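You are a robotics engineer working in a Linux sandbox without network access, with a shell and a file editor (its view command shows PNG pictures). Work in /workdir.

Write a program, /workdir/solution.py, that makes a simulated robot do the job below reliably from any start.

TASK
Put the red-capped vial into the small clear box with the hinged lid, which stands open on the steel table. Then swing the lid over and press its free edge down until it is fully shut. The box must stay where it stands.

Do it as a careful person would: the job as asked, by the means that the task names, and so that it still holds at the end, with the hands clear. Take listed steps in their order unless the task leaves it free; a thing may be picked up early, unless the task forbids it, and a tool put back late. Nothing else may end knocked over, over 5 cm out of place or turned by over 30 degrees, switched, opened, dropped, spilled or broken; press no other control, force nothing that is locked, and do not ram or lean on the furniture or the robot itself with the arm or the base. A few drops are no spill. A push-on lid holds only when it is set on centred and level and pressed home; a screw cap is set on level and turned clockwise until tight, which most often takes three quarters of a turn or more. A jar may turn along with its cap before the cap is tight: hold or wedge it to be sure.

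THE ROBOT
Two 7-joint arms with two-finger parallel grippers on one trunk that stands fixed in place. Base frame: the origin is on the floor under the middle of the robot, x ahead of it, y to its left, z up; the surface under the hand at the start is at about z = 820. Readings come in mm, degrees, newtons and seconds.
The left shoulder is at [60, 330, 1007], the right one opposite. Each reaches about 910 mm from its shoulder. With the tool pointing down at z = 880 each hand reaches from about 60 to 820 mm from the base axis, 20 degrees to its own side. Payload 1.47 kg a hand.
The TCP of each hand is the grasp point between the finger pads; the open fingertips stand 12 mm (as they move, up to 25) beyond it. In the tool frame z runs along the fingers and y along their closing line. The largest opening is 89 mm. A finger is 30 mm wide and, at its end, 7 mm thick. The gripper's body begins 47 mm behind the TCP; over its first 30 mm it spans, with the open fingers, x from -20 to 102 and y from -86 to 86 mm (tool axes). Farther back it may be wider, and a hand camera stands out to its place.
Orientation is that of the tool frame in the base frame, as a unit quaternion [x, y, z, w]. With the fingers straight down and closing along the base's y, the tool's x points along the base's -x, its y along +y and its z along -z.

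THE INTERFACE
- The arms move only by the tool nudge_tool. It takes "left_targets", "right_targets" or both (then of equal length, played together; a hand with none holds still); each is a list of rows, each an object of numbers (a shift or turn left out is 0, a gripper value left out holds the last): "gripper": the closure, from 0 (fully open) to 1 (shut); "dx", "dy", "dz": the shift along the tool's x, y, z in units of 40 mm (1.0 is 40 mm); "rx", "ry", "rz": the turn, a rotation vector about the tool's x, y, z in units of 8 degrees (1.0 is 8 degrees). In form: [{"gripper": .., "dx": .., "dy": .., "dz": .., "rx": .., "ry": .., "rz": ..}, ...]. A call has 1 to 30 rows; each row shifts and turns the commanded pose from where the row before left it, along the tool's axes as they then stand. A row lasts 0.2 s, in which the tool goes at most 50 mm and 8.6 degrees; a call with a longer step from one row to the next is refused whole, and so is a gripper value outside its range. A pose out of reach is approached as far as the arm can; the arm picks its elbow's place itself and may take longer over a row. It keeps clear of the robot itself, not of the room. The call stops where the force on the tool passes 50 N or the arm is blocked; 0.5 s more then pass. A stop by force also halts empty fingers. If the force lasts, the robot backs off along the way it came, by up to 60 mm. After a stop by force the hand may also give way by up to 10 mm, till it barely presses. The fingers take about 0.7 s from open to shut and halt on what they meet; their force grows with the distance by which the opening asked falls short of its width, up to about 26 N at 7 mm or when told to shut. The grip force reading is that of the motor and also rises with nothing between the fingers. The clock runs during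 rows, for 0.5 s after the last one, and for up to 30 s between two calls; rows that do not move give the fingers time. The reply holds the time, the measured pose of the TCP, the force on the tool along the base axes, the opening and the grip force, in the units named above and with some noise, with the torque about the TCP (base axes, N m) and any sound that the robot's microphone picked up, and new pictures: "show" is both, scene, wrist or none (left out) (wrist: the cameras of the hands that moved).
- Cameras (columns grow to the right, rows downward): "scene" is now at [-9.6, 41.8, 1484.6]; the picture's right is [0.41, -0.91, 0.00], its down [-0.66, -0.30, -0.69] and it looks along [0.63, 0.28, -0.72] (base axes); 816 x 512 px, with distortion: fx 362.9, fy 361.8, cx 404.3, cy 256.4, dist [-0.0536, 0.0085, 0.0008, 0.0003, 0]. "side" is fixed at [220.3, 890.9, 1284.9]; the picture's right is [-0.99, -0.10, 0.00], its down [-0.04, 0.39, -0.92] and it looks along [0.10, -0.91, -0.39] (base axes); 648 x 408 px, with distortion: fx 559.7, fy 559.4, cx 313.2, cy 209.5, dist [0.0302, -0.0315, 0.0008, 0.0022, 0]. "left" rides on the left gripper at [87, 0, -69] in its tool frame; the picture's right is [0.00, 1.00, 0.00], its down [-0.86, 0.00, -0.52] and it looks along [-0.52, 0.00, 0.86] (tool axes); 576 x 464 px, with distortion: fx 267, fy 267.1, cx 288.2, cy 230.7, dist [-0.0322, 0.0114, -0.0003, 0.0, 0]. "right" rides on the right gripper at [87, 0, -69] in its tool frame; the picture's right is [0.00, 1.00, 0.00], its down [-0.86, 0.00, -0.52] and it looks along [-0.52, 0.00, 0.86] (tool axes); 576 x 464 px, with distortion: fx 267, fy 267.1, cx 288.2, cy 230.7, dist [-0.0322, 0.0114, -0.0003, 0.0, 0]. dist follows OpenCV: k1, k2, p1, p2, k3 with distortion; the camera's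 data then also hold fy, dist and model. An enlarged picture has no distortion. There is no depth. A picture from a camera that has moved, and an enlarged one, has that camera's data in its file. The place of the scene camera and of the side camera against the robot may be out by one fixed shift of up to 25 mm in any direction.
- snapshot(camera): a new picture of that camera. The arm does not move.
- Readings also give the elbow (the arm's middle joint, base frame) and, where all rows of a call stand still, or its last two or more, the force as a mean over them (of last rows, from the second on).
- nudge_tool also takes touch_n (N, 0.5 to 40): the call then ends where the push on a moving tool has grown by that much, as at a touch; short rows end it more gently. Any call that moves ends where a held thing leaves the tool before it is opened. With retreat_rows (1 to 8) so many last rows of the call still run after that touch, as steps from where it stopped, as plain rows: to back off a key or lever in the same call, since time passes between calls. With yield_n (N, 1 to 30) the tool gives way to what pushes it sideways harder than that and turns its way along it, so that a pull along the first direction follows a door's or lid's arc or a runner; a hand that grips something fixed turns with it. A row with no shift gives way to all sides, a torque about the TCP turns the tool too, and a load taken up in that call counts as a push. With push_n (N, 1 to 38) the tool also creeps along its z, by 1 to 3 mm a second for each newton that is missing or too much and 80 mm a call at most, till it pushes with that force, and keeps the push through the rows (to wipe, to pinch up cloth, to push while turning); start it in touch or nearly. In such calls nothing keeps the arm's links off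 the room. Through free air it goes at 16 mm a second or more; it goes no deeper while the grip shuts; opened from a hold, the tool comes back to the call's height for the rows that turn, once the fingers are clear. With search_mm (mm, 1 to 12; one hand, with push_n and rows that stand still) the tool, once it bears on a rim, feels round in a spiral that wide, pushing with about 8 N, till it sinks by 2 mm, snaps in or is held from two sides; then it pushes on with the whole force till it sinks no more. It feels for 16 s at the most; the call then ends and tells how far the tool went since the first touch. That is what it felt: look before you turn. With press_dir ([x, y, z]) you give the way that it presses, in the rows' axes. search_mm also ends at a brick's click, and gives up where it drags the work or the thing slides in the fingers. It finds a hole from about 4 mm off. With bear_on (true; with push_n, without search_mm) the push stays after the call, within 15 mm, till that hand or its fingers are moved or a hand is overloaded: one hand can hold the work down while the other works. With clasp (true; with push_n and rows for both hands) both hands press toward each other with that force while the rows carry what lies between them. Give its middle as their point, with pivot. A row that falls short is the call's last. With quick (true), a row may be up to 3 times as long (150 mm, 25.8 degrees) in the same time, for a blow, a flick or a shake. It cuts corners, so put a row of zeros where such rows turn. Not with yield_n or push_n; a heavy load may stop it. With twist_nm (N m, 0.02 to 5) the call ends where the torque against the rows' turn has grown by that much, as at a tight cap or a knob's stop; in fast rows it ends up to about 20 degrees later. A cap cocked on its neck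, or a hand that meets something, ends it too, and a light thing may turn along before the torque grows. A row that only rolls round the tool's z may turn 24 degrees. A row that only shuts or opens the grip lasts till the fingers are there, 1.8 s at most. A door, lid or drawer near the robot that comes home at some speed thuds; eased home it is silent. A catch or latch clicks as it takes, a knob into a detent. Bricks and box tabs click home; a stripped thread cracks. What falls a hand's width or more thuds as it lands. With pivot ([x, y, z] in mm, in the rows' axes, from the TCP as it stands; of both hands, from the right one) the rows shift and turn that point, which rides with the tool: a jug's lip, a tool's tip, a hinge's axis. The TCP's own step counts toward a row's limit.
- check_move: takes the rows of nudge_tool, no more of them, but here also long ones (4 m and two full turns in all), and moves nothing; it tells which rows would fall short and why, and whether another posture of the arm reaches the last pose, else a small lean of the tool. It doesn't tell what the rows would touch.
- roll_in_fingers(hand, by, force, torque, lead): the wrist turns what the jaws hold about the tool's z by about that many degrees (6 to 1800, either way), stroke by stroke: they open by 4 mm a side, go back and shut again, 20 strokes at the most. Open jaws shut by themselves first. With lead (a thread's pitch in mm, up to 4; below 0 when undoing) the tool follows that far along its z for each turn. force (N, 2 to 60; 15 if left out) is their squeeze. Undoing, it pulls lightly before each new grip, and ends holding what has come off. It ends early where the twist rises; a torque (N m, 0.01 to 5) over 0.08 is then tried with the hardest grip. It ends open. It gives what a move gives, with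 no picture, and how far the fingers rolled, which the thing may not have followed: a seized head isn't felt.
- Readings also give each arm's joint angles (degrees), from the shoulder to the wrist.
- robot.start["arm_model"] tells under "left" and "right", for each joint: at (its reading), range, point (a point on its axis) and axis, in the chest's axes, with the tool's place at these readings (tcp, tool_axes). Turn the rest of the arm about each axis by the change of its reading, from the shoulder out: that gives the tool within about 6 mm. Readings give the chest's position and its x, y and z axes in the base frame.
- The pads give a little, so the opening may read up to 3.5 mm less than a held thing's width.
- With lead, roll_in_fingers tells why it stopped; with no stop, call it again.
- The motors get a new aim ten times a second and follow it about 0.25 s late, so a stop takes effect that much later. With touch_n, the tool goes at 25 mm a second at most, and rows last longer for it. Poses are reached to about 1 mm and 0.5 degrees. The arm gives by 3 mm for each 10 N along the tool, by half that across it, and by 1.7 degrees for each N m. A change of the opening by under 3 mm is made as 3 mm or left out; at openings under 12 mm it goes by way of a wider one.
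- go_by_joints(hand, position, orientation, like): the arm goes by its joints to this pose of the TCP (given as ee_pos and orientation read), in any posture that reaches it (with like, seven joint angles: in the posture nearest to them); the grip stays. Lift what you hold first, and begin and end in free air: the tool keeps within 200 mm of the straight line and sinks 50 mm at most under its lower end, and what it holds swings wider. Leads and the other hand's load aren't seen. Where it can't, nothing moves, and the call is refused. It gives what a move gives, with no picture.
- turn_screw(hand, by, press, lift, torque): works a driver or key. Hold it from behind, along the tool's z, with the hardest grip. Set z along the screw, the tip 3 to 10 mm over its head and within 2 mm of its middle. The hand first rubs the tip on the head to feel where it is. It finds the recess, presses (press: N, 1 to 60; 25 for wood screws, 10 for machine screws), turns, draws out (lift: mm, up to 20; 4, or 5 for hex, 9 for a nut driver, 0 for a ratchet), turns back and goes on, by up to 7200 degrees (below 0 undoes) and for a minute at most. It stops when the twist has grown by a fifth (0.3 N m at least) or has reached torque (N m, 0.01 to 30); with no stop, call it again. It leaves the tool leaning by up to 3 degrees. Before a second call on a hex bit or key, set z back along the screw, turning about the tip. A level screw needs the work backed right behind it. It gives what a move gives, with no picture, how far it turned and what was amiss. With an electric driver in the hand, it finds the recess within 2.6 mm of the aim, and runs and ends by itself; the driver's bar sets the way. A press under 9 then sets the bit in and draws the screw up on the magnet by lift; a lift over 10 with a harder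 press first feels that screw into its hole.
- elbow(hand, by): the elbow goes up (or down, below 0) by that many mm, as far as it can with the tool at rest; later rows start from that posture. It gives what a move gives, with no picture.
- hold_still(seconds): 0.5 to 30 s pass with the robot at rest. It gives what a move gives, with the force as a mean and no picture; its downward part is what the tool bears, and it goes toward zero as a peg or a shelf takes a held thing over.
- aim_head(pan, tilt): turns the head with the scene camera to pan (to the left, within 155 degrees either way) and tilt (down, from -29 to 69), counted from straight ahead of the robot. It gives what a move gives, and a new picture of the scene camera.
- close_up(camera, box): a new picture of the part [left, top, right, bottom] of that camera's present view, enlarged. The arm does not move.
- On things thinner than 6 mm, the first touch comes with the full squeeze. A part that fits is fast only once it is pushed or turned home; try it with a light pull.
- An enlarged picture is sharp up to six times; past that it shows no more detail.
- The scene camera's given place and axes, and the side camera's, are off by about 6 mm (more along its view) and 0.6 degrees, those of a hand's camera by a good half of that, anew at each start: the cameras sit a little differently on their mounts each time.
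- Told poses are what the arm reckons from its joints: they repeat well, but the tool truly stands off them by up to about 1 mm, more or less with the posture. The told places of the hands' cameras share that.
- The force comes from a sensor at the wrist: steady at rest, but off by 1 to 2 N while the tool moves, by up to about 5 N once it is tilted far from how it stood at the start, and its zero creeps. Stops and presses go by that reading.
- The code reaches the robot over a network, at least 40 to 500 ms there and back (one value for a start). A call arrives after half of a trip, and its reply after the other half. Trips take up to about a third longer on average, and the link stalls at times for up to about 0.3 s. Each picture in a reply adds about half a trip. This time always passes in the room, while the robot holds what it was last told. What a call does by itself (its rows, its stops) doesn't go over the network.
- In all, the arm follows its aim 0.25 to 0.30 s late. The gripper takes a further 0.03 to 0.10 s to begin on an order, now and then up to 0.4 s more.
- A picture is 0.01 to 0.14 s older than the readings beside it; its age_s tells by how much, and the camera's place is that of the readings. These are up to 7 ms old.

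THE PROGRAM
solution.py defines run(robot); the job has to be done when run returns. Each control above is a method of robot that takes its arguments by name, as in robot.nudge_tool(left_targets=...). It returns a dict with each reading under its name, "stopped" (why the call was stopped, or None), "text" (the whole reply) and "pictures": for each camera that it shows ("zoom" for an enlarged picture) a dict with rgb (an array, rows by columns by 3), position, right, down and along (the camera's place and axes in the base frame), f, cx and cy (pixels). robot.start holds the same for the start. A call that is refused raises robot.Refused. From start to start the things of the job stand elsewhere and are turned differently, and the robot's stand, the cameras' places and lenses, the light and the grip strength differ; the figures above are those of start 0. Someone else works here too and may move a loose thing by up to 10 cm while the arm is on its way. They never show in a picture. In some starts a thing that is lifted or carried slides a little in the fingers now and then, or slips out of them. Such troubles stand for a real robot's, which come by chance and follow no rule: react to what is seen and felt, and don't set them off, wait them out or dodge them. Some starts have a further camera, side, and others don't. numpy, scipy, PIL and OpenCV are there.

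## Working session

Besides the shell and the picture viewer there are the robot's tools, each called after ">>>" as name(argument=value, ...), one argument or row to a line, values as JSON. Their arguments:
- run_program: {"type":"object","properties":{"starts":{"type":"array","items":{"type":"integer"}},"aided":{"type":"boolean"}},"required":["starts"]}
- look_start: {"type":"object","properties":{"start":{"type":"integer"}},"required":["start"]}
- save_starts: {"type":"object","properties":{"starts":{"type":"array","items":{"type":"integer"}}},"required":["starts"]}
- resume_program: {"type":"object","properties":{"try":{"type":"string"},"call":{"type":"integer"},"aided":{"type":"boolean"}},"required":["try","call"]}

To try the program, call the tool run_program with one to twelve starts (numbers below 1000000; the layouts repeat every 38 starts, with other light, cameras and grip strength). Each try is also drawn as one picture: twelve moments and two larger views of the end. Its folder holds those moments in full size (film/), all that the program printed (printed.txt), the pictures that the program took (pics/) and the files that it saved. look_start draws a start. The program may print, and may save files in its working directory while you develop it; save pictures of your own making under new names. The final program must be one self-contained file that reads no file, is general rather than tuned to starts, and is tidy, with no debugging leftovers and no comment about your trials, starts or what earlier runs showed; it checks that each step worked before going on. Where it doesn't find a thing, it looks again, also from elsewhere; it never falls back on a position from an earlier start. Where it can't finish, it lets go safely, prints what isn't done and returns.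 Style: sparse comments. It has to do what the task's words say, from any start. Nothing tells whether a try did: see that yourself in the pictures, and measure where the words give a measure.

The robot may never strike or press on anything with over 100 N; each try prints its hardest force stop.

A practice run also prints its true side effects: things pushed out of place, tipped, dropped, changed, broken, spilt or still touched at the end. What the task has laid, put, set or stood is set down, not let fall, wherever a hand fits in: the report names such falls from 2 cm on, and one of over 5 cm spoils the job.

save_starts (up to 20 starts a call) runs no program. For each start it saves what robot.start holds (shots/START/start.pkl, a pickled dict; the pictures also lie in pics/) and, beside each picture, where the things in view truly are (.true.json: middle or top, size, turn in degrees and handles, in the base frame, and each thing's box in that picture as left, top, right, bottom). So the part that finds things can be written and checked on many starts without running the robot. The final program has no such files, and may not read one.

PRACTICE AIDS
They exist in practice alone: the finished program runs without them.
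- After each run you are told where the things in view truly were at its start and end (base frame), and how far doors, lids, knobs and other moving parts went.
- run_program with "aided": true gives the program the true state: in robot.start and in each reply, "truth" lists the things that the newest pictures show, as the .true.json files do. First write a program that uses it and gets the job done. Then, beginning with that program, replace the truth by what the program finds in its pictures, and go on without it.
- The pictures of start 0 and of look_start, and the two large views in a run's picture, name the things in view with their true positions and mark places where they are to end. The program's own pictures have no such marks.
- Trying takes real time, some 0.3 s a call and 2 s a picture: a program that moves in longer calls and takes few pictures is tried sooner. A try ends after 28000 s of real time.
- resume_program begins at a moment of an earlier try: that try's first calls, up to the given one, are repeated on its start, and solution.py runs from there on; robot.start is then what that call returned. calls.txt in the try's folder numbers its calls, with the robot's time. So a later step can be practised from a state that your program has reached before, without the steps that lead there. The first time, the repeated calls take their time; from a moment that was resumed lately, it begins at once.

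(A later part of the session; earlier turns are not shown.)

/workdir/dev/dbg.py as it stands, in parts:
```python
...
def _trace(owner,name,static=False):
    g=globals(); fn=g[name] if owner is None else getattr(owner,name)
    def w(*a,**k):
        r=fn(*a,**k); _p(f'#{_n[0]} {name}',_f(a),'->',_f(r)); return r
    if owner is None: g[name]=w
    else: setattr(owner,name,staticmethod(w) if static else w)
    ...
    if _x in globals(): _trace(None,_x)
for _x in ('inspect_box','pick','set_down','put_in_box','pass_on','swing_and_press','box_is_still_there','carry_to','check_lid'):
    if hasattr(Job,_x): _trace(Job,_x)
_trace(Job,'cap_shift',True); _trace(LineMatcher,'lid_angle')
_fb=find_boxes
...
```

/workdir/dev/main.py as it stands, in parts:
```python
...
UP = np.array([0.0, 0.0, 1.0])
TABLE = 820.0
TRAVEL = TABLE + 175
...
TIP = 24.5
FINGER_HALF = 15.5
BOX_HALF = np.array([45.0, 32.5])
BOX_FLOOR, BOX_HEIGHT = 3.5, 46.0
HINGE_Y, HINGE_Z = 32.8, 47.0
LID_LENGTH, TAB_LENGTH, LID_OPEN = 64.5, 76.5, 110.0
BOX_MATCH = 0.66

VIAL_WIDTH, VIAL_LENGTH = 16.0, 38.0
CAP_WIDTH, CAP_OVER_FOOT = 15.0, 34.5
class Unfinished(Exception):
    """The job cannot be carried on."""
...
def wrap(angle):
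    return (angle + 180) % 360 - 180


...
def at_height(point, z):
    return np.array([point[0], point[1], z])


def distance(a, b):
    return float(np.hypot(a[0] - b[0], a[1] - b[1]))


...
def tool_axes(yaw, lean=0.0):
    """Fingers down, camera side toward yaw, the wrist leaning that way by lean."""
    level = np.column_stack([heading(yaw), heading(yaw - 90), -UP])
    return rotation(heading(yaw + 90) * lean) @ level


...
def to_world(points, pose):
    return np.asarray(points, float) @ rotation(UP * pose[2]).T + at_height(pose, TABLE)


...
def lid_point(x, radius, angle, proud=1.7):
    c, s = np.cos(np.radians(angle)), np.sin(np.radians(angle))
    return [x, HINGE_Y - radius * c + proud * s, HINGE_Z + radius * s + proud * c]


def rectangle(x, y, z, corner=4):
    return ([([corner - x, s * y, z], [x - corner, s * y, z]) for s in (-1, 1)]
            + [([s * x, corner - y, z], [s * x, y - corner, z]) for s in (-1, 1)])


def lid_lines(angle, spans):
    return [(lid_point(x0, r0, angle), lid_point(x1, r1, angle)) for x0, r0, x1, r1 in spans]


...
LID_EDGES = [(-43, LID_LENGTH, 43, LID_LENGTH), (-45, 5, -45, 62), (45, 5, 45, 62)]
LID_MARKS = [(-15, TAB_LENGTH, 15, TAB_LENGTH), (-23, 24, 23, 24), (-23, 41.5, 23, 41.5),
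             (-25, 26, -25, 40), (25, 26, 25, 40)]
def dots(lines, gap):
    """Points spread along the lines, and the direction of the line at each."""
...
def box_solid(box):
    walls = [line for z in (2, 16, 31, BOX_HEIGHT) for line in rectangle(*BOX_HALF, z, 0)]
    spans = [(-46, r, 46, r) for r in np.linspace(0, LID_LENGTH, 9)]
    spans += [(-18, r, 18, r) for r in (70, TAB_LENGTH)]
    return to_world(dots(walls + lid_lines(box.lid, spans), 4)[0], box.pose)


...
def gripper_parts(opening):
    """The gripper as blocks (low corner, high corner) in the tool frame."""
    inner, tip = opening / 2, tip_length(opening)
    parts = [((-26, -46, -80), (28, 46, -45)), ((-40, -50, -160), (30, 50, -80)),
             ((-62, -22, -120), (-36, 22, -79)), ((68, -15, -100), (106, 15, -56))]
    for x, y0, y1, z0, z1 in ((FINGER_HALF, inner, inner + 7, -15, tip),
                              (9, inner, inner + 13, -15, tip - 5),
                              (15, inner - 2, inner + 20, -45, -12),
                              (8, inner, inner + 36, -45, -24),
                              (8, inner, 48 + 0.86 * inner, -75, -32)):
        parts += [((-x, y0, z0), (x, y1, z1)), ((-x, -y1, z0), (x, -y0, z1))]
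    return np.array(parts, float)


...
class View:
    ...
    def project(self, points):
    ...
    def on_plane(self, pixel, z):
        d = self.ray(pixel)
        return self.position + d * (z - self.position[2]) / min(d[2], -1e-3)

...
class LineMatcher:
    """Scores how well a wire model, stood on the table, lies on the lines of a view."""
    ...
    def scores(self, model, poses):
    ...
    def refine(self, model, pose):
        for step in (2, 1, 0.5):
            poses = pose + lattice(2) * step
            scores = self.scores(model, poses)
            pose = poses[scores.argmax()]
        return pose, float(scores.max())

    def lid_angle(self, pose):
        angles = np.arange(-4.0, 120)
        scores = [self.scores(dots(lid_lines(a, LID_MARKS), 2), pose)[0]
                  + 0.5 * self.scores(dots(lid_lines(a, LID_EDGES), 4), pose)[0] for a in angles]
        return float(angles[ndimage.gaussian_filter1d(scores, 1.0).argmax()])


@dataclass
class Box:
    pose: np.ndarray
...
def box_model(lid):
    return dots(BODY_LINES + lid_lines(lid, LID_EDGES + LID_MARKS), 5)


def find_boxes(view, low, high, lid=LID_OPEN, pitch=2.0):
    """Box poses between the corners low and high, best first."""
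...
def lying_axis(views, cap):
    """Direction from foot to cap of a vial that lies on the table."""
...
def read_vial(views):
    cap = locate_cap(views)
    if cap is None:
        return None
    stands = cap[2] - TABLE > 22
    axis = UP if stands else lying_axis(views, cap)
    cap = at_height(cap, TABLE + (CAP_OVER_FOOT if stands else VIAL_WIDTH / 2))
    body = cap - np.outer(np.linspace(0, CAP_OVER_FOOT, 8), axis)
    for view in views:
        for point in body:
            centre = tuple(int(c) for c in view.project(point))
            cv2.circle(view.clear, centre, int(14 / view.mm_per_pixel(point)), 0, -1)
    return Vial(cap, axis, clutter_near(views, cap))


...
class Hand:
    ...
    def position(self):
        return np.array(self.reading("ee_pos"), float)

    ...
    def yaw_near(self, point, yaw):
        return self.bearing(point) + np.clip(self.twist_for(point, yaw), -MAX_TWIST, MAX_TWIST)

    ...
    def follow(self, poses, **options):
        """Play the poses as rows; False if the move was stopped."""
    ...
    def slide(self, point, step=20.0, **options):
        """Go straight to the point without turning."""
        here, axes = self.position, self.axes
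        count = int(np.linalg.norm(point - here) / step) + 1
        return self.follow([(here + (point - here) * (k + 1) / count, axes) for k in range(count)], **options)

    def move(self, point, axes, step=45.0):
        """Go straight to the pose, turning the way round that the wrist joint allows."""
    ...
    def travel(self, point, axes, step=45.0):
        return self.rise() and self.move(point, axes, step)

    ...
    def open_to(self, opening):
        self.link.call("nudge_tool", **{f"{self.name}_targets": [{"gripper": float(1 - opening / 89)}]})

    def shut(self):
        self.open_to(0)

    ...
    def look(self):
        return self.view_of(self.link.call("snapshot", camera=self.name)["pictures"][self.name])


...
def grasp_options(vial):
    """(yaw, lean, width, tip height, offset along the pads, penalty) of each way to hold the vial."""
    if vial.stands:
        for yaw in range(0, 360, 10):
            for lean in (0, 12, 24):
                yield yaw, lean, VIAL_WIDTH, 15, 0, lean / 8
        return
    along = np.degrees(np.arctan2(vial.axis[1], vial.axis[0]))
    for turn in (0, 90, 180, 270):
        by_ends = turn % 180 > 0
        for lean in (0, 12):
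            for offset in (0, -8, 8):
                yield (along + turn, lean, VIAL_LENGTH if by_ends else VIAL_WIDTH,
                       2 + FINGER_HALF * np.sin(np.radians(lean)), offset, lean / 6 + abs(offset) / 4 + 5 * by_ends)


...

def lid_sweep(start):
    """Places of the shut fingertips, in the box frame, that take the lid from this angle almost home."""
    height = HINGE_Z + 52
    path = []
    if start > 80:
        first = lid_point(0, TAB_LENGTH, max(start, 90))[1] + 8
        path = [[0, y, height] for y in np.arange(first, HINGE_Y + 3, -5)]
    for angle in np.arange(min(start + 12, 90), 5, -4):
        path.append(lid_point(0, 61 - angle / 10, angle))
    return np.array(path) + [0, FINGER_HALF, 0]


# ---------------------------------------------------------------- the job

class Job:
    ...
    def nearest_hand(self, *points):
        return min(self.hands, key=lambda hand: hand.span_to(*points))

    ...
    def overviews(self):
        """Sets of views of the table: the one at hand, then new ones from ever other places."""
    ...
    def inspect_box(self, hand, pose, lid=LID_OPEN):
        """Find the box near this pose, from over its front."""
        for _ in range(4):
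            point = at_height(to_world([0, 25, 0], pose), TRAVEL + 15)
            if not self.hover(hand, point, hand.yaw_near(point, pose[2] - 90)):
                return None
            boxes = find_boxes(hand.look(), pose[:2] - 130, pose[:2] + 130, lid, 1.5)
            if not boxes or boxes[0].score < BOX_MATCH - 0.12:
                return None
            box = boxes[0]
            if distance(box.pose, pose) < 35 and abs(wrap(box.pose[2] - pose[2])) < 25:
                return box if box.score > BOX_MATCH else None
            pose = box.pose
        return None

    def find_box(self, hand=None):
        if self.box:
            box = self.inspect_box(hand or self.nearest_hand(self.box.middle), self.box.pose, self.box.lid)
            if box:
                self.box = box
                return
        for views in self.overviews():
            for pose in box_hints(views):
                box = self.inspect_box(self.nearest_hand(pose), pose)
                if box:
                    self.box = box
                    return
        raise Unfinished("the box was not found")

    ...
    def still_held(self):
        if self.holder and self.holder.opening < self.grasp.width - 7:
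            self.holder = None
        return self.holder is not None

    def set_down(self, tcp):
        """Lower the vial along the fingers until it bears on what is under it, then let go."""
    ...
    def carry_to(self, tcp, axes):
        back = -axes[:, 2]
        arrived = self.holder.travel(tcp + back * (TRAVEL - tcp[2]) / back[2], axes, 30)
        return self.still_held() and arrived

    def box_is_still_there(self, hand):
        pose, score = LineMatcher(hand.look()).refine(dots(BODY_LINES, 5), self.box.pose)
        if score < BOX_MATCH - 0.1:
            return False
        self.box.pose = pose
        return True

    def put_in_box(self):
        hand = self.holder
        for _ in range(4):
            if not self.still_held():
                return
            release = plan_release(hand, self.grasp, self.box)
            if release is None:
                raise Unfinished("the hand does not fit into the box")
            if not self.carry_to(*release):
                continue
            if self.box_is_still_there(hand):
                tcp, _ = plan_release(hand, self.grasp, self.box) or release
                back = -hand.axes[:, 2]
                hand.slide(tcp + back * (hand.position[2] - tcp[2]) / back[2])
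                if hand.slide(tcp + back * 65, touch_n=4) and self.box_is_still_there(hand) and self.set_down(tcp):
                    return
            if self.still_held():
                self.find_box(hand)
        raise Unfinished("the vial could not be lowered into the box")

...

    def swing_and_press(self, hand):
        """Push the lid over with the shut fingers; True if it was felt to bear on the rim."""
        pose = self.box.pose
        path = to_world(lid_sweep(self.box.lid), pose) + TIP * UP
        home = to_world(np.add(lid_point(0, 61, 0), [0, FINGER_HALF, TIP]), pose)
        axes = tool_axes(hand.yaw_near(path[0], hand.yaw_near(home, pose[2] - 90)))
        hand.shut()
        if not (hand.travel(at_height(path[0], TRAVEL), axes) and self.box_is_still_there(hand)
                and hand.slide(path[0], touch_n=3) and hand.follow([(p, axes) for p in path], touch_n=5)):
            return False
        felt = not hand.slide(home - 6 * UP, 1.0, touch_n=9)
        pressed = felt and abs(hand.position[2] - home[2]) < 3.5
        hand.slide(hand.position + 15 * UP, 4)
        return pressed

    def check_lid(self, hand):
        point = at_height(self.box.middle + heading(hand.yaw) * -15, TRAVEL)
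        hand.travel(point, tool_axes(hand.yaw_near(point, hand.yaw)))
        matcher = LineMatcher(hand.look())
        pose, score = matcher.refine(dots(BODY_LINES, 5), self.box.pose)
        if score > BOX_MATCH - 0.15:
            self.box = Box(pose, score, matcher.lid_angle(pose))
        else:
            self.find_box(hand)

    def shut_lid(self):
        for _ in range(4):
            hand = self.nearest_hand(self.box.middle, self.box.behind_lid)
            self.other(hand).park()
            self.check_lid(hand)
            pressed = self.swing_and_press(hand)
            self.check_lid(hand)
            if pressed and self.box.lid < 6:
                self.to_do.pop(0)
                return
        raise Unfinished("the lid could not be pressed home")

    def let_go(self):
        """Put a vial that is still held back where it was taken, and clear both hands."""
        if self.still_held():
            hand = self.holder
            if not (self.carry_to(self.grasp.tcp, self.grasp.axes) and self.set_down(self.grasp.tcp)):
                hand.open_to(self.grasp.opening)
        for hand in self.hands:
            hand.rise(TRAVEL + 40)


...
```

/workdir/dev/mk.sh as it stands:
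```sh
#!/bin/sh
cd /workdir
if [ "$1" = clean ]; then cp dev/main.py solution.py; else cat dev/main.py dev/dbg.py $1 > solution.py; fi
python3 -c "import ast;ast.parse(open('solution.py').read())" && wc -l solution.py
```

```bash
cd /workdir; python3 - <<'E'
s=open('dev/main.py').read()
def rep(a,b,cnt=1):
    global s
    assert s.count(a)>=1,a
    s=s.replace(a,b)
def between(a,b,new):
    global s
    i=s.index(a); j=s.index(b,i); s=s[:i]+new+s[j:]

between("    def lid_angle(self, pose):","@dataclass\nclass Box",'''    def lid_gap(self, pose):
        """The angle by which a lid that is down still gapes; None if no lid is seen over the box."""
        def score(angle, spans):
            return self.scores(dots(lid_lines(angle, spans), 2), pose)[0]

        angle = max(range(-4, 30), key=lambda a: score(a, LID_MARKS + LID_EDGES[1:]))
        return angle if score(angle, LID_MARKS) > 0.5 else None


''')
rep('''    walls = [line for z in (2, 16, 31, BOX_HEIGHT) for line in rectangle(*BOX_HALF, z, 0)]
''','''    walls = [line for z in (2, 16, 31, BOX_HEIGHT) for line in rectangle(*BOX_HALF, z, 0)]
    walls += rectangle(*BOX_HALF - BOX_WALL, BOX_HEIGHT, 0)
''')
rep("BOX_FLOOR, BOX_HEIGHT = 3.5, 46.0","BOX_WALL, BOX_FLOOR, BOX_HEIGHT = 2.5, 3.5, 46.0")
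rep("((68, -15, -100), (106, 15, -56))","((68, -15, -100), (106, 15, -60))")
rep('''    cap = at_height(cap, TABLE + (CAP_OVER_FOOT if stands else VIAL_WIDTH / 2))
''','')
rep('''    axis = UP if stands else lying_axis(views, cap)
''','''    height = TABLE + (CAP_OVER_FOOT if stands else VIAL_WIDTH / 2)
    cap = np.mean([view.on_plane(view.project(cap), height) for view in views], 0)
    axis = UP if stands else lying_axis(views, cap)
''')
rep('''            for lean in (0, 12, 24):
                yield yaw, lean, VIAL_WIDTH, 15, 0, lean / 8
''','''            for lean in (0, 8, 16, 24):
                yield yaw, lean, VIAL_WIDTH, 15, 0, abs(lean - 8) / 6
''')
between("def lid_sweep(start):","# ---------------------------------------------------------------- the job",'''def lid_sweep():
    """Places of the shut fingertips, in the box frame, from behind the open lid until it is almost home."""
    behind = lid_point(0, TAB_LENGTH, LID_OPEN + 5)[1] + 6
    path = [[0, y, HINGE_Z + 52] for y in np.arange(behind, HINGE_Y + 3, -5)]
    path += [lid_point(0, PRESS_RADIUS - angle / 10, angle) for angle in range(90, 9, -4)]
    return np.array(path) + [0, FINGER_HALF, 0]


''')
rep("BOX_MATCH = 0.66","PRESS_RADIUS, PRESS_FORCE = 61.0, 9.0\nBOX_MATCH = 0.66")
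rep('''            boxes = find_boxes(hand.look(), pose[:2] - 130, pose[:2] + 130, lid, 1.5)
''','''            boxes = find_boxes(hand.look(), pose[:2] - 130, pose[:2] + 130, lid, 1.5)
            if lid < LID_OPEN:
                boxes = [box for box in boxes if abs(wrap(box.pose[2] - pose[2])) < 90]
''')
between("    def find_box(self, hand=None):","        for views in self.overviews():\n            for pose in box_hints",'''    def find_box(self, hand=None, lids=(LID_OPEN,)):
        for lid in lids if self.box else ():
            box = self.inspect_box(hand or self.nearest_hand(self.box.middle), self.box.pose, lid)
            if box:
                self.box = box
                return
''')
between("    def box_is_still_there(self, hand):","    def put_in_box(self):",'''    def box_is_still_there(self, hand):
        pose, score = LineMatcher(hand.look()).refine(box_model(self.box.lid), self.box.pose)
        return score > BOX_MATCH - 0.1 and distance(pose, self.box.pose) < 4

''')
between("            if not self.carry_to(*release):","            if self.still_held():\n                self.find_box(hand)",'''            tcp, axes = release
            if (self.carry_to(tcp, axes) and self.box_is_still_there(hand)
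                    and hand.slide(tcp - axes[:, 2] * 65, touch_n=4) and self.box_is_still_there(hand)
                    and self.set_down(tcp)):
                return
''')
between("    def swing_and_press(self, hand):","    def let_go(self):",'''    def swing_and_press(self, hand):
        """Push the lid over with the shut fingers; True if it was felt to bear on the rim."""
        pose = self.box.pose
        path = to_world(lid_sweep(), pose) + TIP * UP
        home = to_world(np.add(lid_point(0, PRESS_RADIUS, 0), [0, FINGER_HALF, TIP]), pose)
        axes = tool_axes(hand.yaw_near(path[0], hand.yaw_near(home, pose[2] - 90)))
        hand.shut()
        if not (hand.travel(at_height(path[0], TRAVEL), axes) and self.box_is_still_there(hand)
                and hand.slide(path[0], touch_n=3) and hand.follow([(p, axes) for p in path], touch_n=5)):
            return False
        felt = not hand.slide(at_height(hand.position, home[2] - 7), 1.0, touch_n=PRESS_FORCE)
        pressed = felt and abs(hand.position[2] - home[2]) < 3.5
        hand.slide(hand.position + 30 * UP, 6)
        return pressed

    def lid_looks_shut(self, hand):
        hand.open_to(89)
        for y in (-25, -55):
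            point = to_world([0, y, 105], self.box.pose)
            hand.move(point, tool_axes(hand.yaw_near(point, self.box.pose[2] - 90)))
            gap = LineMatcher(hand.look()).lid_gap(self.box.pose)
            if gap is not None and gap <= 3:
                return True
        return False

    def shut_lid(self):
        for _ in range(4):
            hand = self.nearest_hand(self.box.middle, self.box.behind_lid)
            hand.open_to(89)
            self.find_box(hand, (LID_OPEN, 0, 85, 25, 55))
            if self.swing_and_press(hand) and self.lid_looks_shut(hand):
                self.to_do.pop(0)
                return
        raise Unfinished("the lid could not be pressed home")

''')
open('dev/main.py','w').write(s)
d=open('dev/dbg.py').read()
d=d.replace("_trace(LineMatcher,'lid_angle')","_trace(LineMatcher,'lid_gap')").replace("'check_lid'","'lid_looks_shut'")
open('dev/dbg.py','w').write(d)
E
dev/mk.sh
cat > dev/sum.sh <<'E'
#!/bin/sh
# short view of a trace
for r in "$@"; do echo "== $r: $(cat $r/printed.txt | tail -3)"; grep -vE "  mv |TRUE|refine|carry_to" $r/trace.txt | cut -c1-${W:-170}; done
E
chmod +x dev/sum.sh
```

```text
1036 solution.py
```

>>> run_program(
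  starts=[38,39,40,41,43,44],
  aided=true,
)

```text
start 38: the program ran to its end; ended at 80 s after 48 calls; force stops 0; side effects: none; picture: runs/008_start38/film.png
truly, at the start (base frame, mm): red-capped vial middle [448.0, -40.0, 839.0], turned 67.0 degrees; lidded sample box top [361.0, 276.0, 823.0], turned 157.0 degrees; sample box lid middle [343.0, 233.0, 900.0], turned to 110.1 degrees (shut 0.0, open 115.0); kitchen scale tare button middle [474.0, 645.0, 879.0], slid to -0.0 (shut 0.0, open 2.0); front dust flap middle [520.0, 411.0, 873.0], turned to 112.0 degrees (shut 0.0, open 150.0); front dust flap middle [510.0, 70.0, 873.0], turned to 112.0 degrees (shut 0.0, open 150.0); carton lid middle [576.0, 45.0, 877.0], turned to 125.0 degrees (shut 0.0, open 165.0); carton lid middle [584.0, 382.0, 877.0], turned to 125.0 degrees (shut 0.0, open 165.0); packed vial middle [532.0, 63.0, 841.0], turned -75.0 degrees; rear dust flap middle [594.0, -30.0, 873.0], turned to 118.0 degrees (shut 0.0, open 150.0); packed vial middle [530.0, 80.0, 841.0], turned 153.0 degrees; packed vial middle [553.0, 65.0, 841.0], turned -37.0 degrees; packed vial middle [551.0, 82.0, 841.0], turned 81.0 degrees; oil-stained carton middle [584.0, 412.0, 840.0], turned -90.0 degrees; packed vial middle [574.0, 66.0, 841.0], turned 126.0 degrees; kitchen scale middle [560.0, 700.0, 869.0], turned -90.0 degrees
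truly, at the end (base frame, mm): red-capped vial middle [362.0, 277.0, 843.0], turned 103.0 degrees; lidded sample box top [361.0, 276.0, 823.0], turned 157.0 degrees; sample box lid middle [362.0, 278.0, 868.0], turned to -0.0 degrees (shut 0.0, open 115.0); lidded sample box middle [361.0, 276.0, 843.0], turned 157.0 degrees; front dust flap middle [520.0, 411.0, 873.0], turned to 112.0 degrees (shut 0.0, open 150.0); carton lid middle [584.0, 382.0, 877.0], turned to 125.0 degrees (shut 0.0, open 165.0); flip-off cap middle [554.0, 155.0, 856.0], turned -90.0 degrees; green-capped vial middle [554.0, 155.0, 837.0], turned -90.0 degrees; oil-stained carton middle [584.0, 412.0, 840.0], turned -90.0 degrees; front dust flap middle [510.0, 70.0, 873.0], turned to 112.0 degrees (shut 0.0, open 150.0); packed vial middle [530.0, 80.0, 841.0], turned 153.0 degrees; rear dust flap middle [650.0, 411.0, 873.0], turned to 118.0 degrees (shut 0.0, open 150.0); packed vial middle [551.0, 82.0, 841.0], turned 81.0 degrees; packed vial middle [532.0, 63.0, 841.0], turned -75.0 degrees; packed vial middle [573.0, 83.0, 841.0], turned 39.0 degrees; packed vial middle [553.0, 65.0, 841.0], turned -37.0 degrees
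truly, parts that move: sample box lid turns from 0 (shut) to 115 (open) degrees: 110.1 at the start, -0 to 110.1 on the way, -0 at the end; kitchen scale tare button slides from 0 (shut) to 2 (open) mm: -0 at the start, -0 to -0 on the way, -0 at the end; front dust flap turns from 0 (shut) to 150 (open) degrees: 112 at the start, 112 to 112 on the way, 112 at the end; front dust flap turns from 0 (shut) to 150 (open) degrees: 112 at the start, 112 to 112 on the way, 112 at the end; carton lid turns from 0 (shut) to 165 (open) degrees: 125 at the start, 125 to 125 on the way, 125 at the end; carton lid turns from 0 (shut) to 165 (open) degrees: 125 at the start, 125 to 125 on the way, 125 at the end; rear dust flap turns from 0 (shut) to 150 (open) degrees: 118 at the start, 118 to 118 on the way, 118 at the end; carton lid turns from 0 (shut) to 165 (open) degrees: 125 at the start, 125 to 125 on the way, 125 at the end
Done: the vial is in the box and the lid is shut.

start 39: the program ran to its end; ended at 94 s after 50 calls; force stops 0; side effects: none; picture: runs/008_start39/film.png
truly, at the start (base frame, mm): red-capped vial middle [531.0, -78.0, 839.0], turned -2.0 degrees; lidded sample box top [556.0, -18.0, 823.0], turned 5.0 degrees; sample box lid middle [552.0, 28.0, 900.0], turned to 110.1 degrees (shut 0.0, open 115.0); front dust flap middle [588.0, 170.0, 873.0], turned to 112.0 degrees (shut 0.0, open 150.0); packed vial middle [610.0, 163.0, 841.0], turned -75.0 degrees; packed vial middle [608.0, 180.0, 841.0], turned 153.0 degrees; lidded sample box middle [556.0, -18.0, 843.0], turned 5.0 degrees; carton lid middle [654.0, 145.0, 877.0], turned to 125.0 degrees (shut 0.0, open 165.0); packed vial middle [629.0, 182.0, 841.0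], turned 81.0 degrees; packed vial middle [631.0, 165.0, 841.0], turned -37.0 degrees; transparent box middle [667.0, -180.0, 847.0], turned -88.0 degrees; flip-off cap middle [632.0, 255.0, 856.0], turned -90.0 degrees; vial rack middle [662.0, -325.0, 829.0], turned -90.0 degrees; packed vial middle [651.0, 183.0, 841.0], turned 39.0 degrees; packed vial middle [652.0, 166.0, 841.0], turned 126.0 degrees; rear dust flap middle [672.0, 70.0, 873.0], turned to 118.0 degrees (shut 0.0, open 150.0)
truly, at the end (base frame, mm): red-capped vial middle [558.0, -18.0, 843.0], turned 5.0 degrees; lidded sample box top [556.0, -19.0, 823.0], turned 5.0 degrees; sample box lid middle [557.0, -21.0, 868.0], turned to -0.0 degrees (shut 0.0, open 115.0); front dust flap middle [663.0, -59.0, 873.0], turned to 112.0 degrees (shut 0.0, open 150.0); lidded sample box middle [556.0, -19.0, 843.0], turned 5.0 degrees; carton lid middle [697.0, 3.0, 877.0], turned to 125.0 degrees (shut 0.0, open 165.0); rear dust flap middle [672.0, 70.0, 873.0], turned to 118.0 degrees (shut 0.0, open 150.0); empty carton middle [667.0, 5.0, 840.0], turned -4.0 degrees; carton lid middle [654.0, 145.0, 877.0], turned to 125.0 degrees (shut 0.0, open 165.0); transparent box middle [667.0, -180.0, 847.0], turned -88.0 degrees; front dust flap middle [588.0, 170.0, 873.0], turned to 112.0 degrees (shut 0.0, open 150.0); packed vial middle [631.0, 165.0, 841.0], turned -37.0 degrees; packed vial middle [608.0, 180.0, 841.0], turned 153.0 degrees; packed vial middle [652.0, 166.0, 841.0], turned 126.0 degrees; packed vial middle [629.0, 182.0, 841.0], turned 81.0 degrees; packed vial middle [674.0, 168.0, 841.0], turned 77.0 degrees
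truly, parts that move: sample box lid turns from 0 (shut) to 115 (open) degrees: 110.1 at the start, -0 to 110.1 on the way, -0 at the end; front dust flap turns from 0 (shut) to 150 (open) degrees: 112 at the start, 112 to 112 on the way, 112 at the end; carton lid turns from 0 (shut) to 165 (open) degrees: 125 at the start, 125 to 125 on the way, 125 at the end; rear dust flap turns from 0 (shut) to 150 (open) degrees: 118 at the start, 118 to 118 on the way, 118 at the end; front dust flap turns from 0 (shut) to 150 (open) degrees: 112 at the start, 112 to 112 on the way, 112 at the end; front dust flap turns from 0 (shut) to 150 (open) degrees: 112 at the start, 112 to 112 on the way, 112 at the end; tool drawer slides from 0 (shut) to 300 (open) mm: 0 at the start, 0 to 0 on the way, 0 at the end; carton lid turns from 0 (shut) to 165 (open) degrees: 125 at the start, 125 to 125 on the way, 125 at the end
Done: the vial is in the box and the lid is shut.

start 40: the program ran to its end; ended at 159 s after 75 calls; force stops 0; side effects: none; picture: runs/008_start40/film.png
truly, at the start (base frame, mm): red-capped vial middle [539.0, -215.0, 839.0], turned -159.0 degrees; lidded sample box top [458.0, 289.0, 823.0], turned 13.0 degrees; sample box lid middle [447.0, 334.0, 900.0], turned to 110.1 degrees (shut 0.0, open 115.0); front dust flap middle [740.0, -59.0, 873.0], turned to 112.0 degrees (shut 0.0, open 150.0); front dust flap middle [665.0, 170.0, 873.0], turned to 112.0 degrees (shut 0.0, open 150.0); lidded sample box middle [458.0, 289.0, 843.0], turned 13.0 degrees; rear dust flap middle [749.0, 70.0, 873.0], turned to 118.0 degrees (shut 0.0, open 150.0); carton lid middle [774.0, 3.0, 877.0], turned to 125.0 degrees (shut 0.0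, open 165.0); carton lid middle [731.0, 145.0, 877.0], turned to 125.0 degrees (shut 0.0, open 165.0); empty carton middle [744.0, 5.0, 840.0], turned -4.0 degrees; packed vial middle [687.0, 163.0, 841.0], turned -75.0 degrees; packed vial middle [685.0, 180.0, 841.0], turned 153.0 degrees; packed vial middle [708.0, 165.0, 841.0], turned -37.0 degrees; transparent box middle [744.0, -180.0, 847.0], turned -88.0 degrees; packed vial middle [706.0, 182.0, 841.0], turned 81.0 degrees; packed vial middle [729.0, 166.0, 841.0], turned 126.0 degrees
truly, at the end (base frame, mm): red-capped vial middle [458.0, 287.0, 843.0], turned -99.0 degrees; lidded sample box top [459.0, 289.0, 823.0], turned 13.0 degrees; sample box lid middle [460.0, 286.0, 868.0], turned to -0.0 degrees (shut 0.0, open 115.0); lidded sample box middle [459.0, 289.0, 843.0], turned 13.0 degrees; front dust flap middle [665.0, 170.0, 873.0], turned to 112.0 degrees (shut 0.0, open 150.0); flip-off cap middle [709.0, 255.0, 856.0], turned -90.0 degrees; packed vial middle [685.0, 180.0, 841.0], turned 153.0 degrees; packed vial middle [687.0, 163.0, 841.0], turned -75.0 degrees; green-capped vial middle [709.0, 255.0, 837.0], turned -90.0 degrees; packed vial middle [706.0, 182.0, 841.0], turned 81.0 degrees; packed vial middle [708.0, 165.0, 841.0], turned -37.0 degrees; carton lid middle [731.0, 145.0, 877.0], turned to 125.0 degrees (shut 0.0, open 165.0); packed vial middle [728.0, 183.0, 841.0], turned 39.0 degrees; carton drawer middle [537.0, 264.0, 700.0], slid to 0.0 (shut 0.0, open 300.0); packed vial middle [729.0, 166.0, 841.0], turned 126.0 degrees; filled carton middle [729.0, 175.0, 840.0], turned -86.0 degrees
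truly, parts that move: sample box lid turns from 0 (shut) to 115 (open) degrees: 110.1 at the start, -0 to 110.1 on the way, -0 at the end; front dust flap turns from 0 (shut) to 150 (open) degrees: 112 at the start, 112 to 112 on the way, 112 at the end; front dust flap turns from 0 (shut) to 150 (open) degrees: 112 at the start, 112 to 112 on the way, 112 at the end; rear dust flap turns from 0 (shut) to 150 (open) degrees: 118 at the start, 118 to 118 on the way, 118 at the end; carton lid turns from 0 (shut) to 165 (open) degrees: 125 at the start, 125 to 125 on the way, 125 at the end; carton lid turns from 0 (shut) to 165 (open) degrees: 125 at the start, 125 to 125 on the way, 125 at the end; carton drawer slides from 0 (shut) to 300 (open) mm: 0 at the start, 0 to 0 on the way, 0 at the end; front dust flap turns from 0 (shut) to 150 (open) degrees: 112 at the start, 112 to 112 on the way, 112 at the end
Done: the vial is in the box and the lid is shut.

start 41: the program ran to its end; ended at 92 s after 49 calls; force stops 0; side effects: none; picture: runs/008_start41/film.png
truly, at the start (base frame, mm): red-capped vial middle [312.0, -179.0, 839.0], turned -137.0 degrees; lidded sample box top [354.0, 253.0, 823.0], turned -88.0 degrees; sample box lid middle [401.0, 255.0, 900.0], turned to 110.1 degrees (shut 0.0, open 115.0); front dust flap middle [524.0, 120.0, 873.0], turned to 112.0 degrees (shut 0.0, open 150.0); carton lid middle [590.0, 95.0, 877.0], turned to 125.0 degrees (shut 0.0, open 165.0); packed vial middle [546.0, 113.0, 841.0], turned -75.0 degrees; rear dust flap middle [608.0, 20.0, 873.0], turned to 118.0 degrees (shut 0.0, open 150.0); packed vial middle [544.0, 130.0, 841.0], turned 153.0 degrees; packed vial middle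 [567.0, 115.0, 841.0], turned -37.0 degrees; front dust flap middle [534.0, 461.0, 873.0], turned to 112.0 degrees (shut 0.0, open 150.0); packed vial middle [565.0, 132.0, 841.0], turned 81.0 degrees; front dust flap middle [599.0, -109.0, 873.0], turned to 112.0 degrees (shut 0.0, open 150.0); packed vial middle [588.0, 116.0, 841.0], turned 126.0 degrees; carton lid middle [633.0, -47.0, 877.0], turned to 125.0 degrees (shut 0.0, open 165.0); packed vial middle [587.0, 133.0, 841.0], turned 39.0 degrees; filled carton middle [588.0, 125.0, 840.0], turned -86.0 degrees
truly, at the end (base frame, mm): red-capped vial middle [350.0, 252.0, 843.0], turned -135.0 degrees; lidded sample box top [354.0, 253.0, 823.0], turned -88.0 degrees; sample box lid middle [352.0, 253.0, 868.0], turned to -0.0 degrees (shut 0.0, open 115.0); lidded sample box middle [354.0, 253.0, 843.0], turned -88.0 degrees; front dust flap middle [524.0, 120.0, 873.0], turned to 112.0 degrees (shut 0.0, open 150.0); flip-off cap middle [568.0, 205.0, 856.0], turned -90.0 degrees; packed vial middle [544.0, 130.0, 841.0], turned 153.0 degrees; green-capped vial middle [568.0, 205.0, 837.0], turned -90.0 degrees; packed vial middle [546.0, 113.0, 841.0], turned -75.0 degrees; packed vial middle [565.0, 132.0, 841.0], turned 81.0 degrees; packed vial middle [567.0, 115.0, 841.0], turned -37.0 degrees; carton lid middle [590.0, 95.0, 877.0], turned to 125.0 degrees (shut 0.0, open 165.0); packed vial middle [587.0, 133.0, 841.0], turned 39.0 degrees; filled carton middle [588.0, 125.0, 840.0], turned -86.0 degrees; packed vial middle [588.0, 116.0, 841.0], turned 126.0 degrees; carton drawer middle [437.0, 214.0, 700.0], slid to 0.0 (shut 0.0, open 300.0)
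truly, parts that move: sample box lid turns from 0 (shut) to 115 (open) degrees: 110.1 at the start, -0 to 110.1 on the way, -0 at the end; front dust flap turns from 0 (shut) to 150 (open) degrees: 112 at the start, 112 to 112 on the way, 112 at the end; carton lid turns from 0 (shut) to 165 (open) degrees: 125 at the start, 125 to 125 on the way, 125 at the end; rear dust flap turns from 0 (shut) to 150 (open) degrees: 118 at the start, 118 to 118 on the way, 118 at the end; front dust flap turns from 0 (shut) to 150 (open) degrees: 112 at the start, 112 to 112 on the way, 112 at the end; front dust flap turns from 0 (shut) to 150 (open) degrees: 112 at the start, 112 to 112 on the way, 112 at the end; carton lid turns from 0 (shut) to 165 (open) degrees: 125 at the start, 125 to 125 on the way, 125 at the end; front dust flap turns from 0 (shut) to 150 (open) degrees: 112 at the start, 112 to 112 on the way, 112 at the end
Done: the vial is in the box and the lid is shut.

start 43: the program ran to its end; ended at 94 s after 48 calls; force stops 0; side effects: none; picture: runs/008_start43/film.png
truly, at the start (base frame, mm): red-capped vial middle [483.0, -167.0, 839.0], turned 125.0 degrees; lidded sample box top [511.0, 250.0, 823.0], turned -102.0 degrees; sample box lid middle [557.0, 241.0, 900.0], turned to 110.1 degrees (shut 0.0, open 115.0); front dust flap middle [595.0, 461.0, 873.0], turned to 112.0 degrees (shut 0.0, open 150.0); carton lid middle [659.0, 432.0, 877.0], turned to 125.0 degrees (shut 0.0, open 165.0); front dust flap middle [585.0, 120.0, 873.0], turned to 112.0 degrees (shut 0.0, open 150.0); kitchen scale tare button middle [524.0, 695.0, 879.0], slid to -0.0 (shut 0.0, open 2.0); oil-stained carton middle [659.0, 462.0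, 840.0], turned -90.0 degrees; carton lid middle [651.0, 95.0, 877.0], turned to 125.0 degrees (shut 0.0, open 165.0); rear dust flap middle [669.0, 20.0, 873.0], turned to 118.0 degrees (shut 0.0, open 150.0); packed vial middle [607.0, 113.0, 841.0], turned -75.0 degrees; rear dust flap middle [725.0, 461.0, 873.0], turned to 118.0 degrees (shut 0.0, open 150.0); lidded sample box middle [511.0, 250.0, 843.0], turned -102.0 degrees; front dust flap middle [660.0, -109.0, 873.0], turned to 112.0 degrees (shut 0.0, open 150.0); packed vial middle [605.0, 130.0, 841.0], turned 153.0 degrees; packed vial middle [628.0, 115.0, 841.0], turned -37.0 degrees
truly, at the end (base frame, mm): red-capped vial middle [515.0, 251.0, 843.0], turned 170.0 degrees; lidded sample box top [512.0, 250.0, 823.0], turned -102.0 degrees; sample box lid middle [509.0, 250.0, 868.0], turned to -0.0 degrees (shut 0.0, open 115.0); lidded sample box middle [512.0, 250.0, 843.0], turned -102.0 degrees; front dust flap middle [585.0, 120.0, 873.0], turned to 112.0 degrees (shut 0.0, open 150.0); flip-off cap middle [629.0, 205.0, 856.0], turned -90.0 degrees; green-capped vial middle [629.0, 205.0, 837.0], turned -90.0 degrees; packed vial middle [605.0, 130.0, 841.0], turned 153.0 degrees; packed vial middle [607.0, 113.0, 841.0], turned -75.0 degrees; packed vial middle [626.0, 132.0, 841.0], turned 81.0 degrees; carton lid middle [651.0, 95.0, 877.0], turned to 125.0 degrees (shut 0.0, open 165.0); packed vial middle [628.0, 115.0, 841.0], turned -37.0 degrees; packed vial middle [648.0, 133.0, 841.0], turned 39.0 degrees; front dust flap middle [595.0, 461.0, 873.0], turned to 112.0 degrees (shut 0.0, open 150.0); filled carton middle [649.0, 125.0, 840.0], turned -86.0 degrees; packed vial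 middle [649.0, 116.0, 841.0], turned 126.0 degrees
truly, parts that move: sample box lid turns from 0 (shut) to 115 (open) degrees: 110.1 at the start, -0 to 110.1 on the way, -0 at the end; front dust flap turns from 0 (shut) to 150 (open) degrees: 112 at the start, 112 to 112 on the way, 112 at the end; carton lid turns from 0 (shut) to 165 (open) degrees: 125 at the start, 125 to 125 on the way, 125 at the end; front dust flap turns from 0 (shut) to 150 (open) degrees: 112 at the start, 112 to 112 on the way, 112 at the end; kitchen scale tare button slides from 0 (shut) to 2 (open) mm: -0 at the start, -0 to -0 on the way, -0 at the end; carton lid turns from 0 (shut) to 165 (open) degrees: 125 at the start, 125 to 125 on the way, 125 at the end; rear dust flap turns from 0 (shut) to 150 (open) degrees: 118 at the start, 118 to 118 on the way, 118 at the end; rear dust flap turns from 0 (shut) to 150 (open) degrees: 118 at the start, 118 to 118 on the way, 118 at the end
Done: the vial is in the box and the lid is shut.

start 44: the program ran to its end; ended at 93 s after 49 calls; force stops 0; side effects: none; picture: runs/008_start44/film.png
truly, at the start (base frame, mm): red-capped vial middle [387.0, 74.0, 839.0], turned 6.0 degrees; lidded sample box top [439.0, 292.0, 823.0], turned 41.0 degrees; sample box lid middle [409.0, 327.0, 900.0], turned to 110.1 degrees (shut 0.0, open 115.0); front dust flap middle [617.0, 511.0, 873.0], turned to 112.0 degrees (shut 0.0, open 150.0); lidded sample box middle [439.0, 292.0, 843.0], turned 41.0 degrees; front dust flap middle [607.0, 170.0, 873.0], turned to 112.0 degrees (shut 0.0, open 150.0); front dust flap middle [682.0, -59.0, 873.0], turned to 112.0 degrees (shut 0.0, open 150.0); carton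 lid middle [681.0, 482.0, 877.0], turned to 125.0 degrees (shut 0.0, open 165.0); rear dust flap middle [691.0, 70.0, 873.0], turned to 118.0 degrees (shut 0.0, open 150.0); carton lid middle [673.0, 145.0, 877.0], turned to 125.0 degrees (shut 0.0, open 165.0); packed vial middle [629.0, 163.0, 841.0], turned -75.0 degrees; carton lid middle [716.0, 3.0, 877.0], turned to 125.0 degrees (shut 0.0, open 165.0); packed vial middle [627.0, 180.0, 841.0], turned 153.0 degrees; empty carton middle [686.0, 5.0, 840.0], turned -4.0 degrees; packed vial middle [650.0, 165.0, 841.0], turned -37.0 degrees; packed vial middle [648.0, 182.0, 841.0], turned 81.0 degrees
truly, at the end (base frame, mm): red-capped vial middle [441.0, 293.0, 843.0], turned 76.0 degrees; lidded sample box top [440.0, 292.0, 823.0], turned 41.0 degrees; sample box lid middle [441.0, 290.0, 868.0], turned to -0.0 degrees (shut 0.0, open 115.0); lidded sample box middle [440.0, 292.0, 843.0], turned 41.0 degrees; front dust flap middle [607.0, 170.0, 873.0], turned to 112.0 degrees (shut 0.0, open 150.0); flip-off cap middle [651.0, 255.0, 856.0], turned -90.0 degrees; packed vial middle [627.0, 180.0, 841.0], turned 153.0 degrees; green-capped vial middle [651.0, 255.0, 837.0], turned -90.0 degrees; packed vial middle [629.0, 163.0, 841.0], turned -75.0 degrees; packed vial middle [648.0, 182.0, 841.0], turned 81.0 degrees; packed vial middle [650.0, 165.0, 841.0], turned -37.0 degrees; carton lid middle [673.0, 145.0, 877.0], turned to 125.0 degrees (shut 0.0, open 165.0); packed vial middle [670.0, 183.0, 841.0], turned 39.0 degrees; packed vial middle [671.0, 166.0, 841.0], turned 126.0 degrees; filled carton middle [671.0, 175.0, 840.0], turned -86.0 degrees; packed vial middle [693.0, 185.0, 841.0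], turned -176.0 degrees
truly, parts that move: sample box lid turns from 0 (shut) to 115 (open) degrees: 110.1 at the start, -0 to 110.1 on the way, -0 at the end; front dust flap turns from 0 (shut) to 150 (open) degrees: 112 at the start, 112 to 112 on the way, 112 at the end; front dust flap turns from 0 (shut) to 150 (open) degrees: 112 at the start, 112 to 112 on the way, 112 at the end; front dust flap turns from 0 (shut) to 150 (open) degrees: 112 at the start, 112 to 112 on the way, 112 at the end; carton lid turns from 0 (shut) to 165 (open) degrees: 125 at the start, 125 to 125 on the way, 125 at the end; rear dust flap turns from 0 (shut) to 150 (open) degrees: 118 at the start, 118 to 118 on the way, 118 at the end; carton lid turns from 0 (shut) to 165 (open) degrees: 125 at the start, 125 to 125 on the way, 125 at the end; carton lid turns from 0 (shut) to 165 (open) degrees: 125 at the start, 125 to 125 on the way, 125 at the end
Done: the vial is in the box and the lid is shut.
```

```bash
cd /workdir; for r in runs/008_*; do echo "== $r"; grep -hE "cap_shift" $r/trace.txt | sed 's/.*-> //' | tr '\n' ' '; echo; grep -hE "refine" $r/trace.txt | sed 's/.*refine//' | tr '\n' ' '; echo;  grep -hE "find_boxes" $r/trace.txt | grep -oE "s=[0-9.]+" | tr '\n' ' '; grep -hE "lid_gap" $r/trace.txt | sed 's/.*-> /gap /' | tr '\n' ' '; echo; grep -hE "plan_grasp" $r/trace.txt | sed 's/.*-> //'; done; tail -42 runs/008_start39/trace.txt | grep -v TRUE| cut -c1-150
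```

```text
== runs/008_start38
[0.5 0.  0. ] [-0.1 -0.2  0. ] [-0.4 -0.6  0. ] [-0.8 -0.6  0. ] 
 ([361.  279.5 156. ],0.78)  ([361.5 278.  156.5],0.69)  ([361.  277.5 156. ],0.82) 
s=0.83 s=0.55 s=0.82 s=0.55 s=0.81 s=0.56 gap -1 
Grasp([449.8 -37.  859.3] yaw=30 lean=8 w=16.0 o=36.0)
== runs/008_start39
[0.1 0.1 0. ] [0.  0.2 0. ] [0.5 0.1 0. ] [0.3 0.  0. ] 
 ([555.5 -20.5   6. ],0.67)  ([556.5 -20.5   6.5],0.61)  ([558.5 -18.5   6.5],0.75) 
s=0.74 s=0.61 s=0.74 s=0.58 s=0.67 s=0.54 gap 0 
Grasp([530.5 -82.9 858.6] yaw=-90 lean=16 w=16.0 o=36.0)
== runs/008_start40
[0.8 0.8 0. ] [0.7 0.7 0. ] [0.8 1.3 0. ] [0.8 1.4 0. ] [-0.1 -0.2  0. ] [ 0.2 -0.2  0. ] [ 0.2 -0.5  0. ] [-0.  -0.2  0. ] 
 ([457.  288.5  13.5],0.67)  ([457. 287.  13.],0.65)  ([458. 289.  14.],0.77) 
s=0.71 s=0.54 s=0.73 s=0.57 s=0.73 s=0.56 gap -3 
Grasp([ 537.7 -217.4  859.3] yaw=-120 lean=8 w=16.0 o=36.0)
Grasp([501.9   8.2 859.3] yaw=-110 lean=8 w=16.0 o=36.0)
== runs/008_start41
[ 0.8 -1.   0. ] [ 1.4 -0.8  0. ] [ 2.1 -0.1  0. ] [2.3 1.2 0. ] 
 ([353.  251.5 273. ],0.77)  ([351.5 252.5 272.5],0.66)  ([353.5 251.  273. ],0.83) 
s=0.80 s=0.67 s=0.81 s=0.63 s=0.80 s=0.61 gap -1 
Grasp([ 310.4 -179.3  859.5] yaw=180 lean=0 w=16.0 o=36.0)
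== runs/008_start43
[0.1 0.2 0. ] [-0.2 -0.3  0. ] [-0.1 -0.7  0. ] [0.  0.4 0. ] 
 ([511.  251.5 257.5],0.86)  ([511.5 249.5 257.5],0.76)  ([511.5 249.5 258.5],0.85) 
s=0.86 s=0.59 s=0.86 s=0.58 s=0.85 s=0.59 gap -3 
Grasp([ 482.4 -164.7  859.3] yaw=110 lean=8 w=16.0 o=36.0)
== runs/008_start44
[-0.3 -0.6  0. ] [-0.3 -0.2  0. ] [-0.  -0.5  0. ] [-0.3 -0.3  0. ] 
 ([440. 293.  40.],0.74)  ([438.5 292.   38.5],0.66)  ([439.5 293.   41. ],0.81) 
s=0.75 s=0.56 s=0.73 s=0.55 s=0.73 s=0.55 gap -2 
Grasp([386.5  72.4 859.3] yaw=-120 lean=8 w=16.0 o=36.0)
#24   refine ([556.5 -20.5   6.5],0.61)
#24 box_is_still_there (,right) -> True
#25     mv right 3 4 [557.5, -27.9, 883.3] F [-0.2, 0.0, -0.3] w 15.7 J7 84.7 t 45.5  
#26     mv right 18 2.5 [557.8, -22.2, 862.9] F [-0.2, -0.1, 0.4] w 15.7 J7 83.7 t 49.7 stopped in row 17 (right hand): the force on the tool changed 
#27     mv right 1  [557.9, -22.2, 862.8] F [0.0, 0.0, 0.0] w 28.4 J7 83.7 t 50.9  
#28     mv right 4  [558.1, -30.8, 891.4] F [0.0, 0.0, -0.2] w 28.4 J7 85.3 t 52.5  
#28 set_down (,[556.9 -22.1 862.1]) -> True
#28 put_in_box () -> None
#29     mv right 6  [561.7, -60.5, 995.7] F [0.0, -0.3, -0.2] w 28.4 J7 90.6 t 54.5  
#30     mv right 4  [518.1, -35.3, 994.4] F [-0.3, -0.3, 0.2] w 28.4 J7 105.9 t 56.1  
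#32     mv right 3  [597.6, -25.7, 995.1] F [0.0, -0.1, -0.3] w 28.4 J7 99.9 t 57.9  
#33 locate_cap ((,)) -> [557.1 -18.1 857.8]
#33 read_vial ((,)) -> Vial([557.  -16.5 854.5] ax=[0. 0. 1.] n=1286)
#34     mv right 2  [553.4, 5.1, 1010.4] F [0.0, 0.1, -0.1] w 28.4 J7 105.1 t 60.3  
#35 find_boxes Box([557.5 -19.5   7.5] s=0.74 lid=110.0) next Box([678.  -11.   86.5] s=0.58 lid=110.0)
#35 inspect_box (,right,[556.5 -19.    7. ],110.00) -> Box([557.5 -19.5   7.5] s=0.74 lid=110.0)
#36     mv left 1  [330.3, 430.2, 1127.4] F [0.0, 0.3, 0.0] w 88.7 J7 -124.1 t 61.9  
#37     mv right 14  [331.3, -430.6, 1127.7] F [-0.1, -0.3, 0.0] w 28.4 J7 151.5 t 65.6  
#38     mv left 14  [554.4, 5.1, 1009.7] F [0.4, 0.5, 0.4] w 88.7 J7 -51.6 t 69.2  
#39 find_boxes Box([558.5 -18.5   7.5] s=0.67 lid=110.0) next Box([680.  -11.   86.5] s=0.54 lid=110.0)
#39 inspect_box (,left,[557.5 -19.5   7.5],110.00) -> Box([558.5 -18.5   7.5] s=0.67 lid=110.0)
#40     mv left 1  [554.0, 5.4, 1009.3] F [0.2, 0.4, 0.1] w 0.0 J7 -51.5 t 71.5  
#41     mv left 2  [547.0, 68.7, 995.0] F [0.0, 0.2, 0.2] w 0.0 J7 -56.7 t 72.7  
#42   refine ([558.5 -18.5   6.5],0.75)
#42 box_is_still_there (,left) -> True
#43     mv left 3 3 [546.9, 69.2, 944.2] F [0.0, 0.4, 0.4] w 0.0 J7 -57.7 t 76.0  
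#44     mv left 29 5 [559.8, -29.3, 903.2] F [0.1, 0.5, -0.1] w 0.0 J7 -50.1 t 82.6  
#45     mv left 18 9.0 [560.6, -29.5, 893.1] F [-0.2, 0.5, 1.3] w 0.0 J7 -50.1 t 87.3 stopped in row 18 (left hand): the force on the tool changed by 
#46     mv left 6  [560.2, -29.2, 922.3] F [-0.1, 0.2, 0.0] w 0.0 J7 -49.8 t 89.3  
#46 swing_and_press (,left) -> True
#47     mv left 1  [560.3, -29.4, 922.7] F [0.1, 0.2, -0.1] w 88.7 J7 -49.8 t 90.8  
#48     mv left 1  [561.3, -42.8, 924.9] F [0.0, 0.5, 0.1] w 88.7 J7 -48.9 t 91.8  
#49 lid_gap (,[558.5 -18.5   7.5]) -> 0
#49 lid_looks_shut (,left) -> True
#50     mv left 6  [560.4, -42.9, 1035.2] F [0.0, 0.2, 0.3] w 88.7 J7 -48.1 t 94.3  
```

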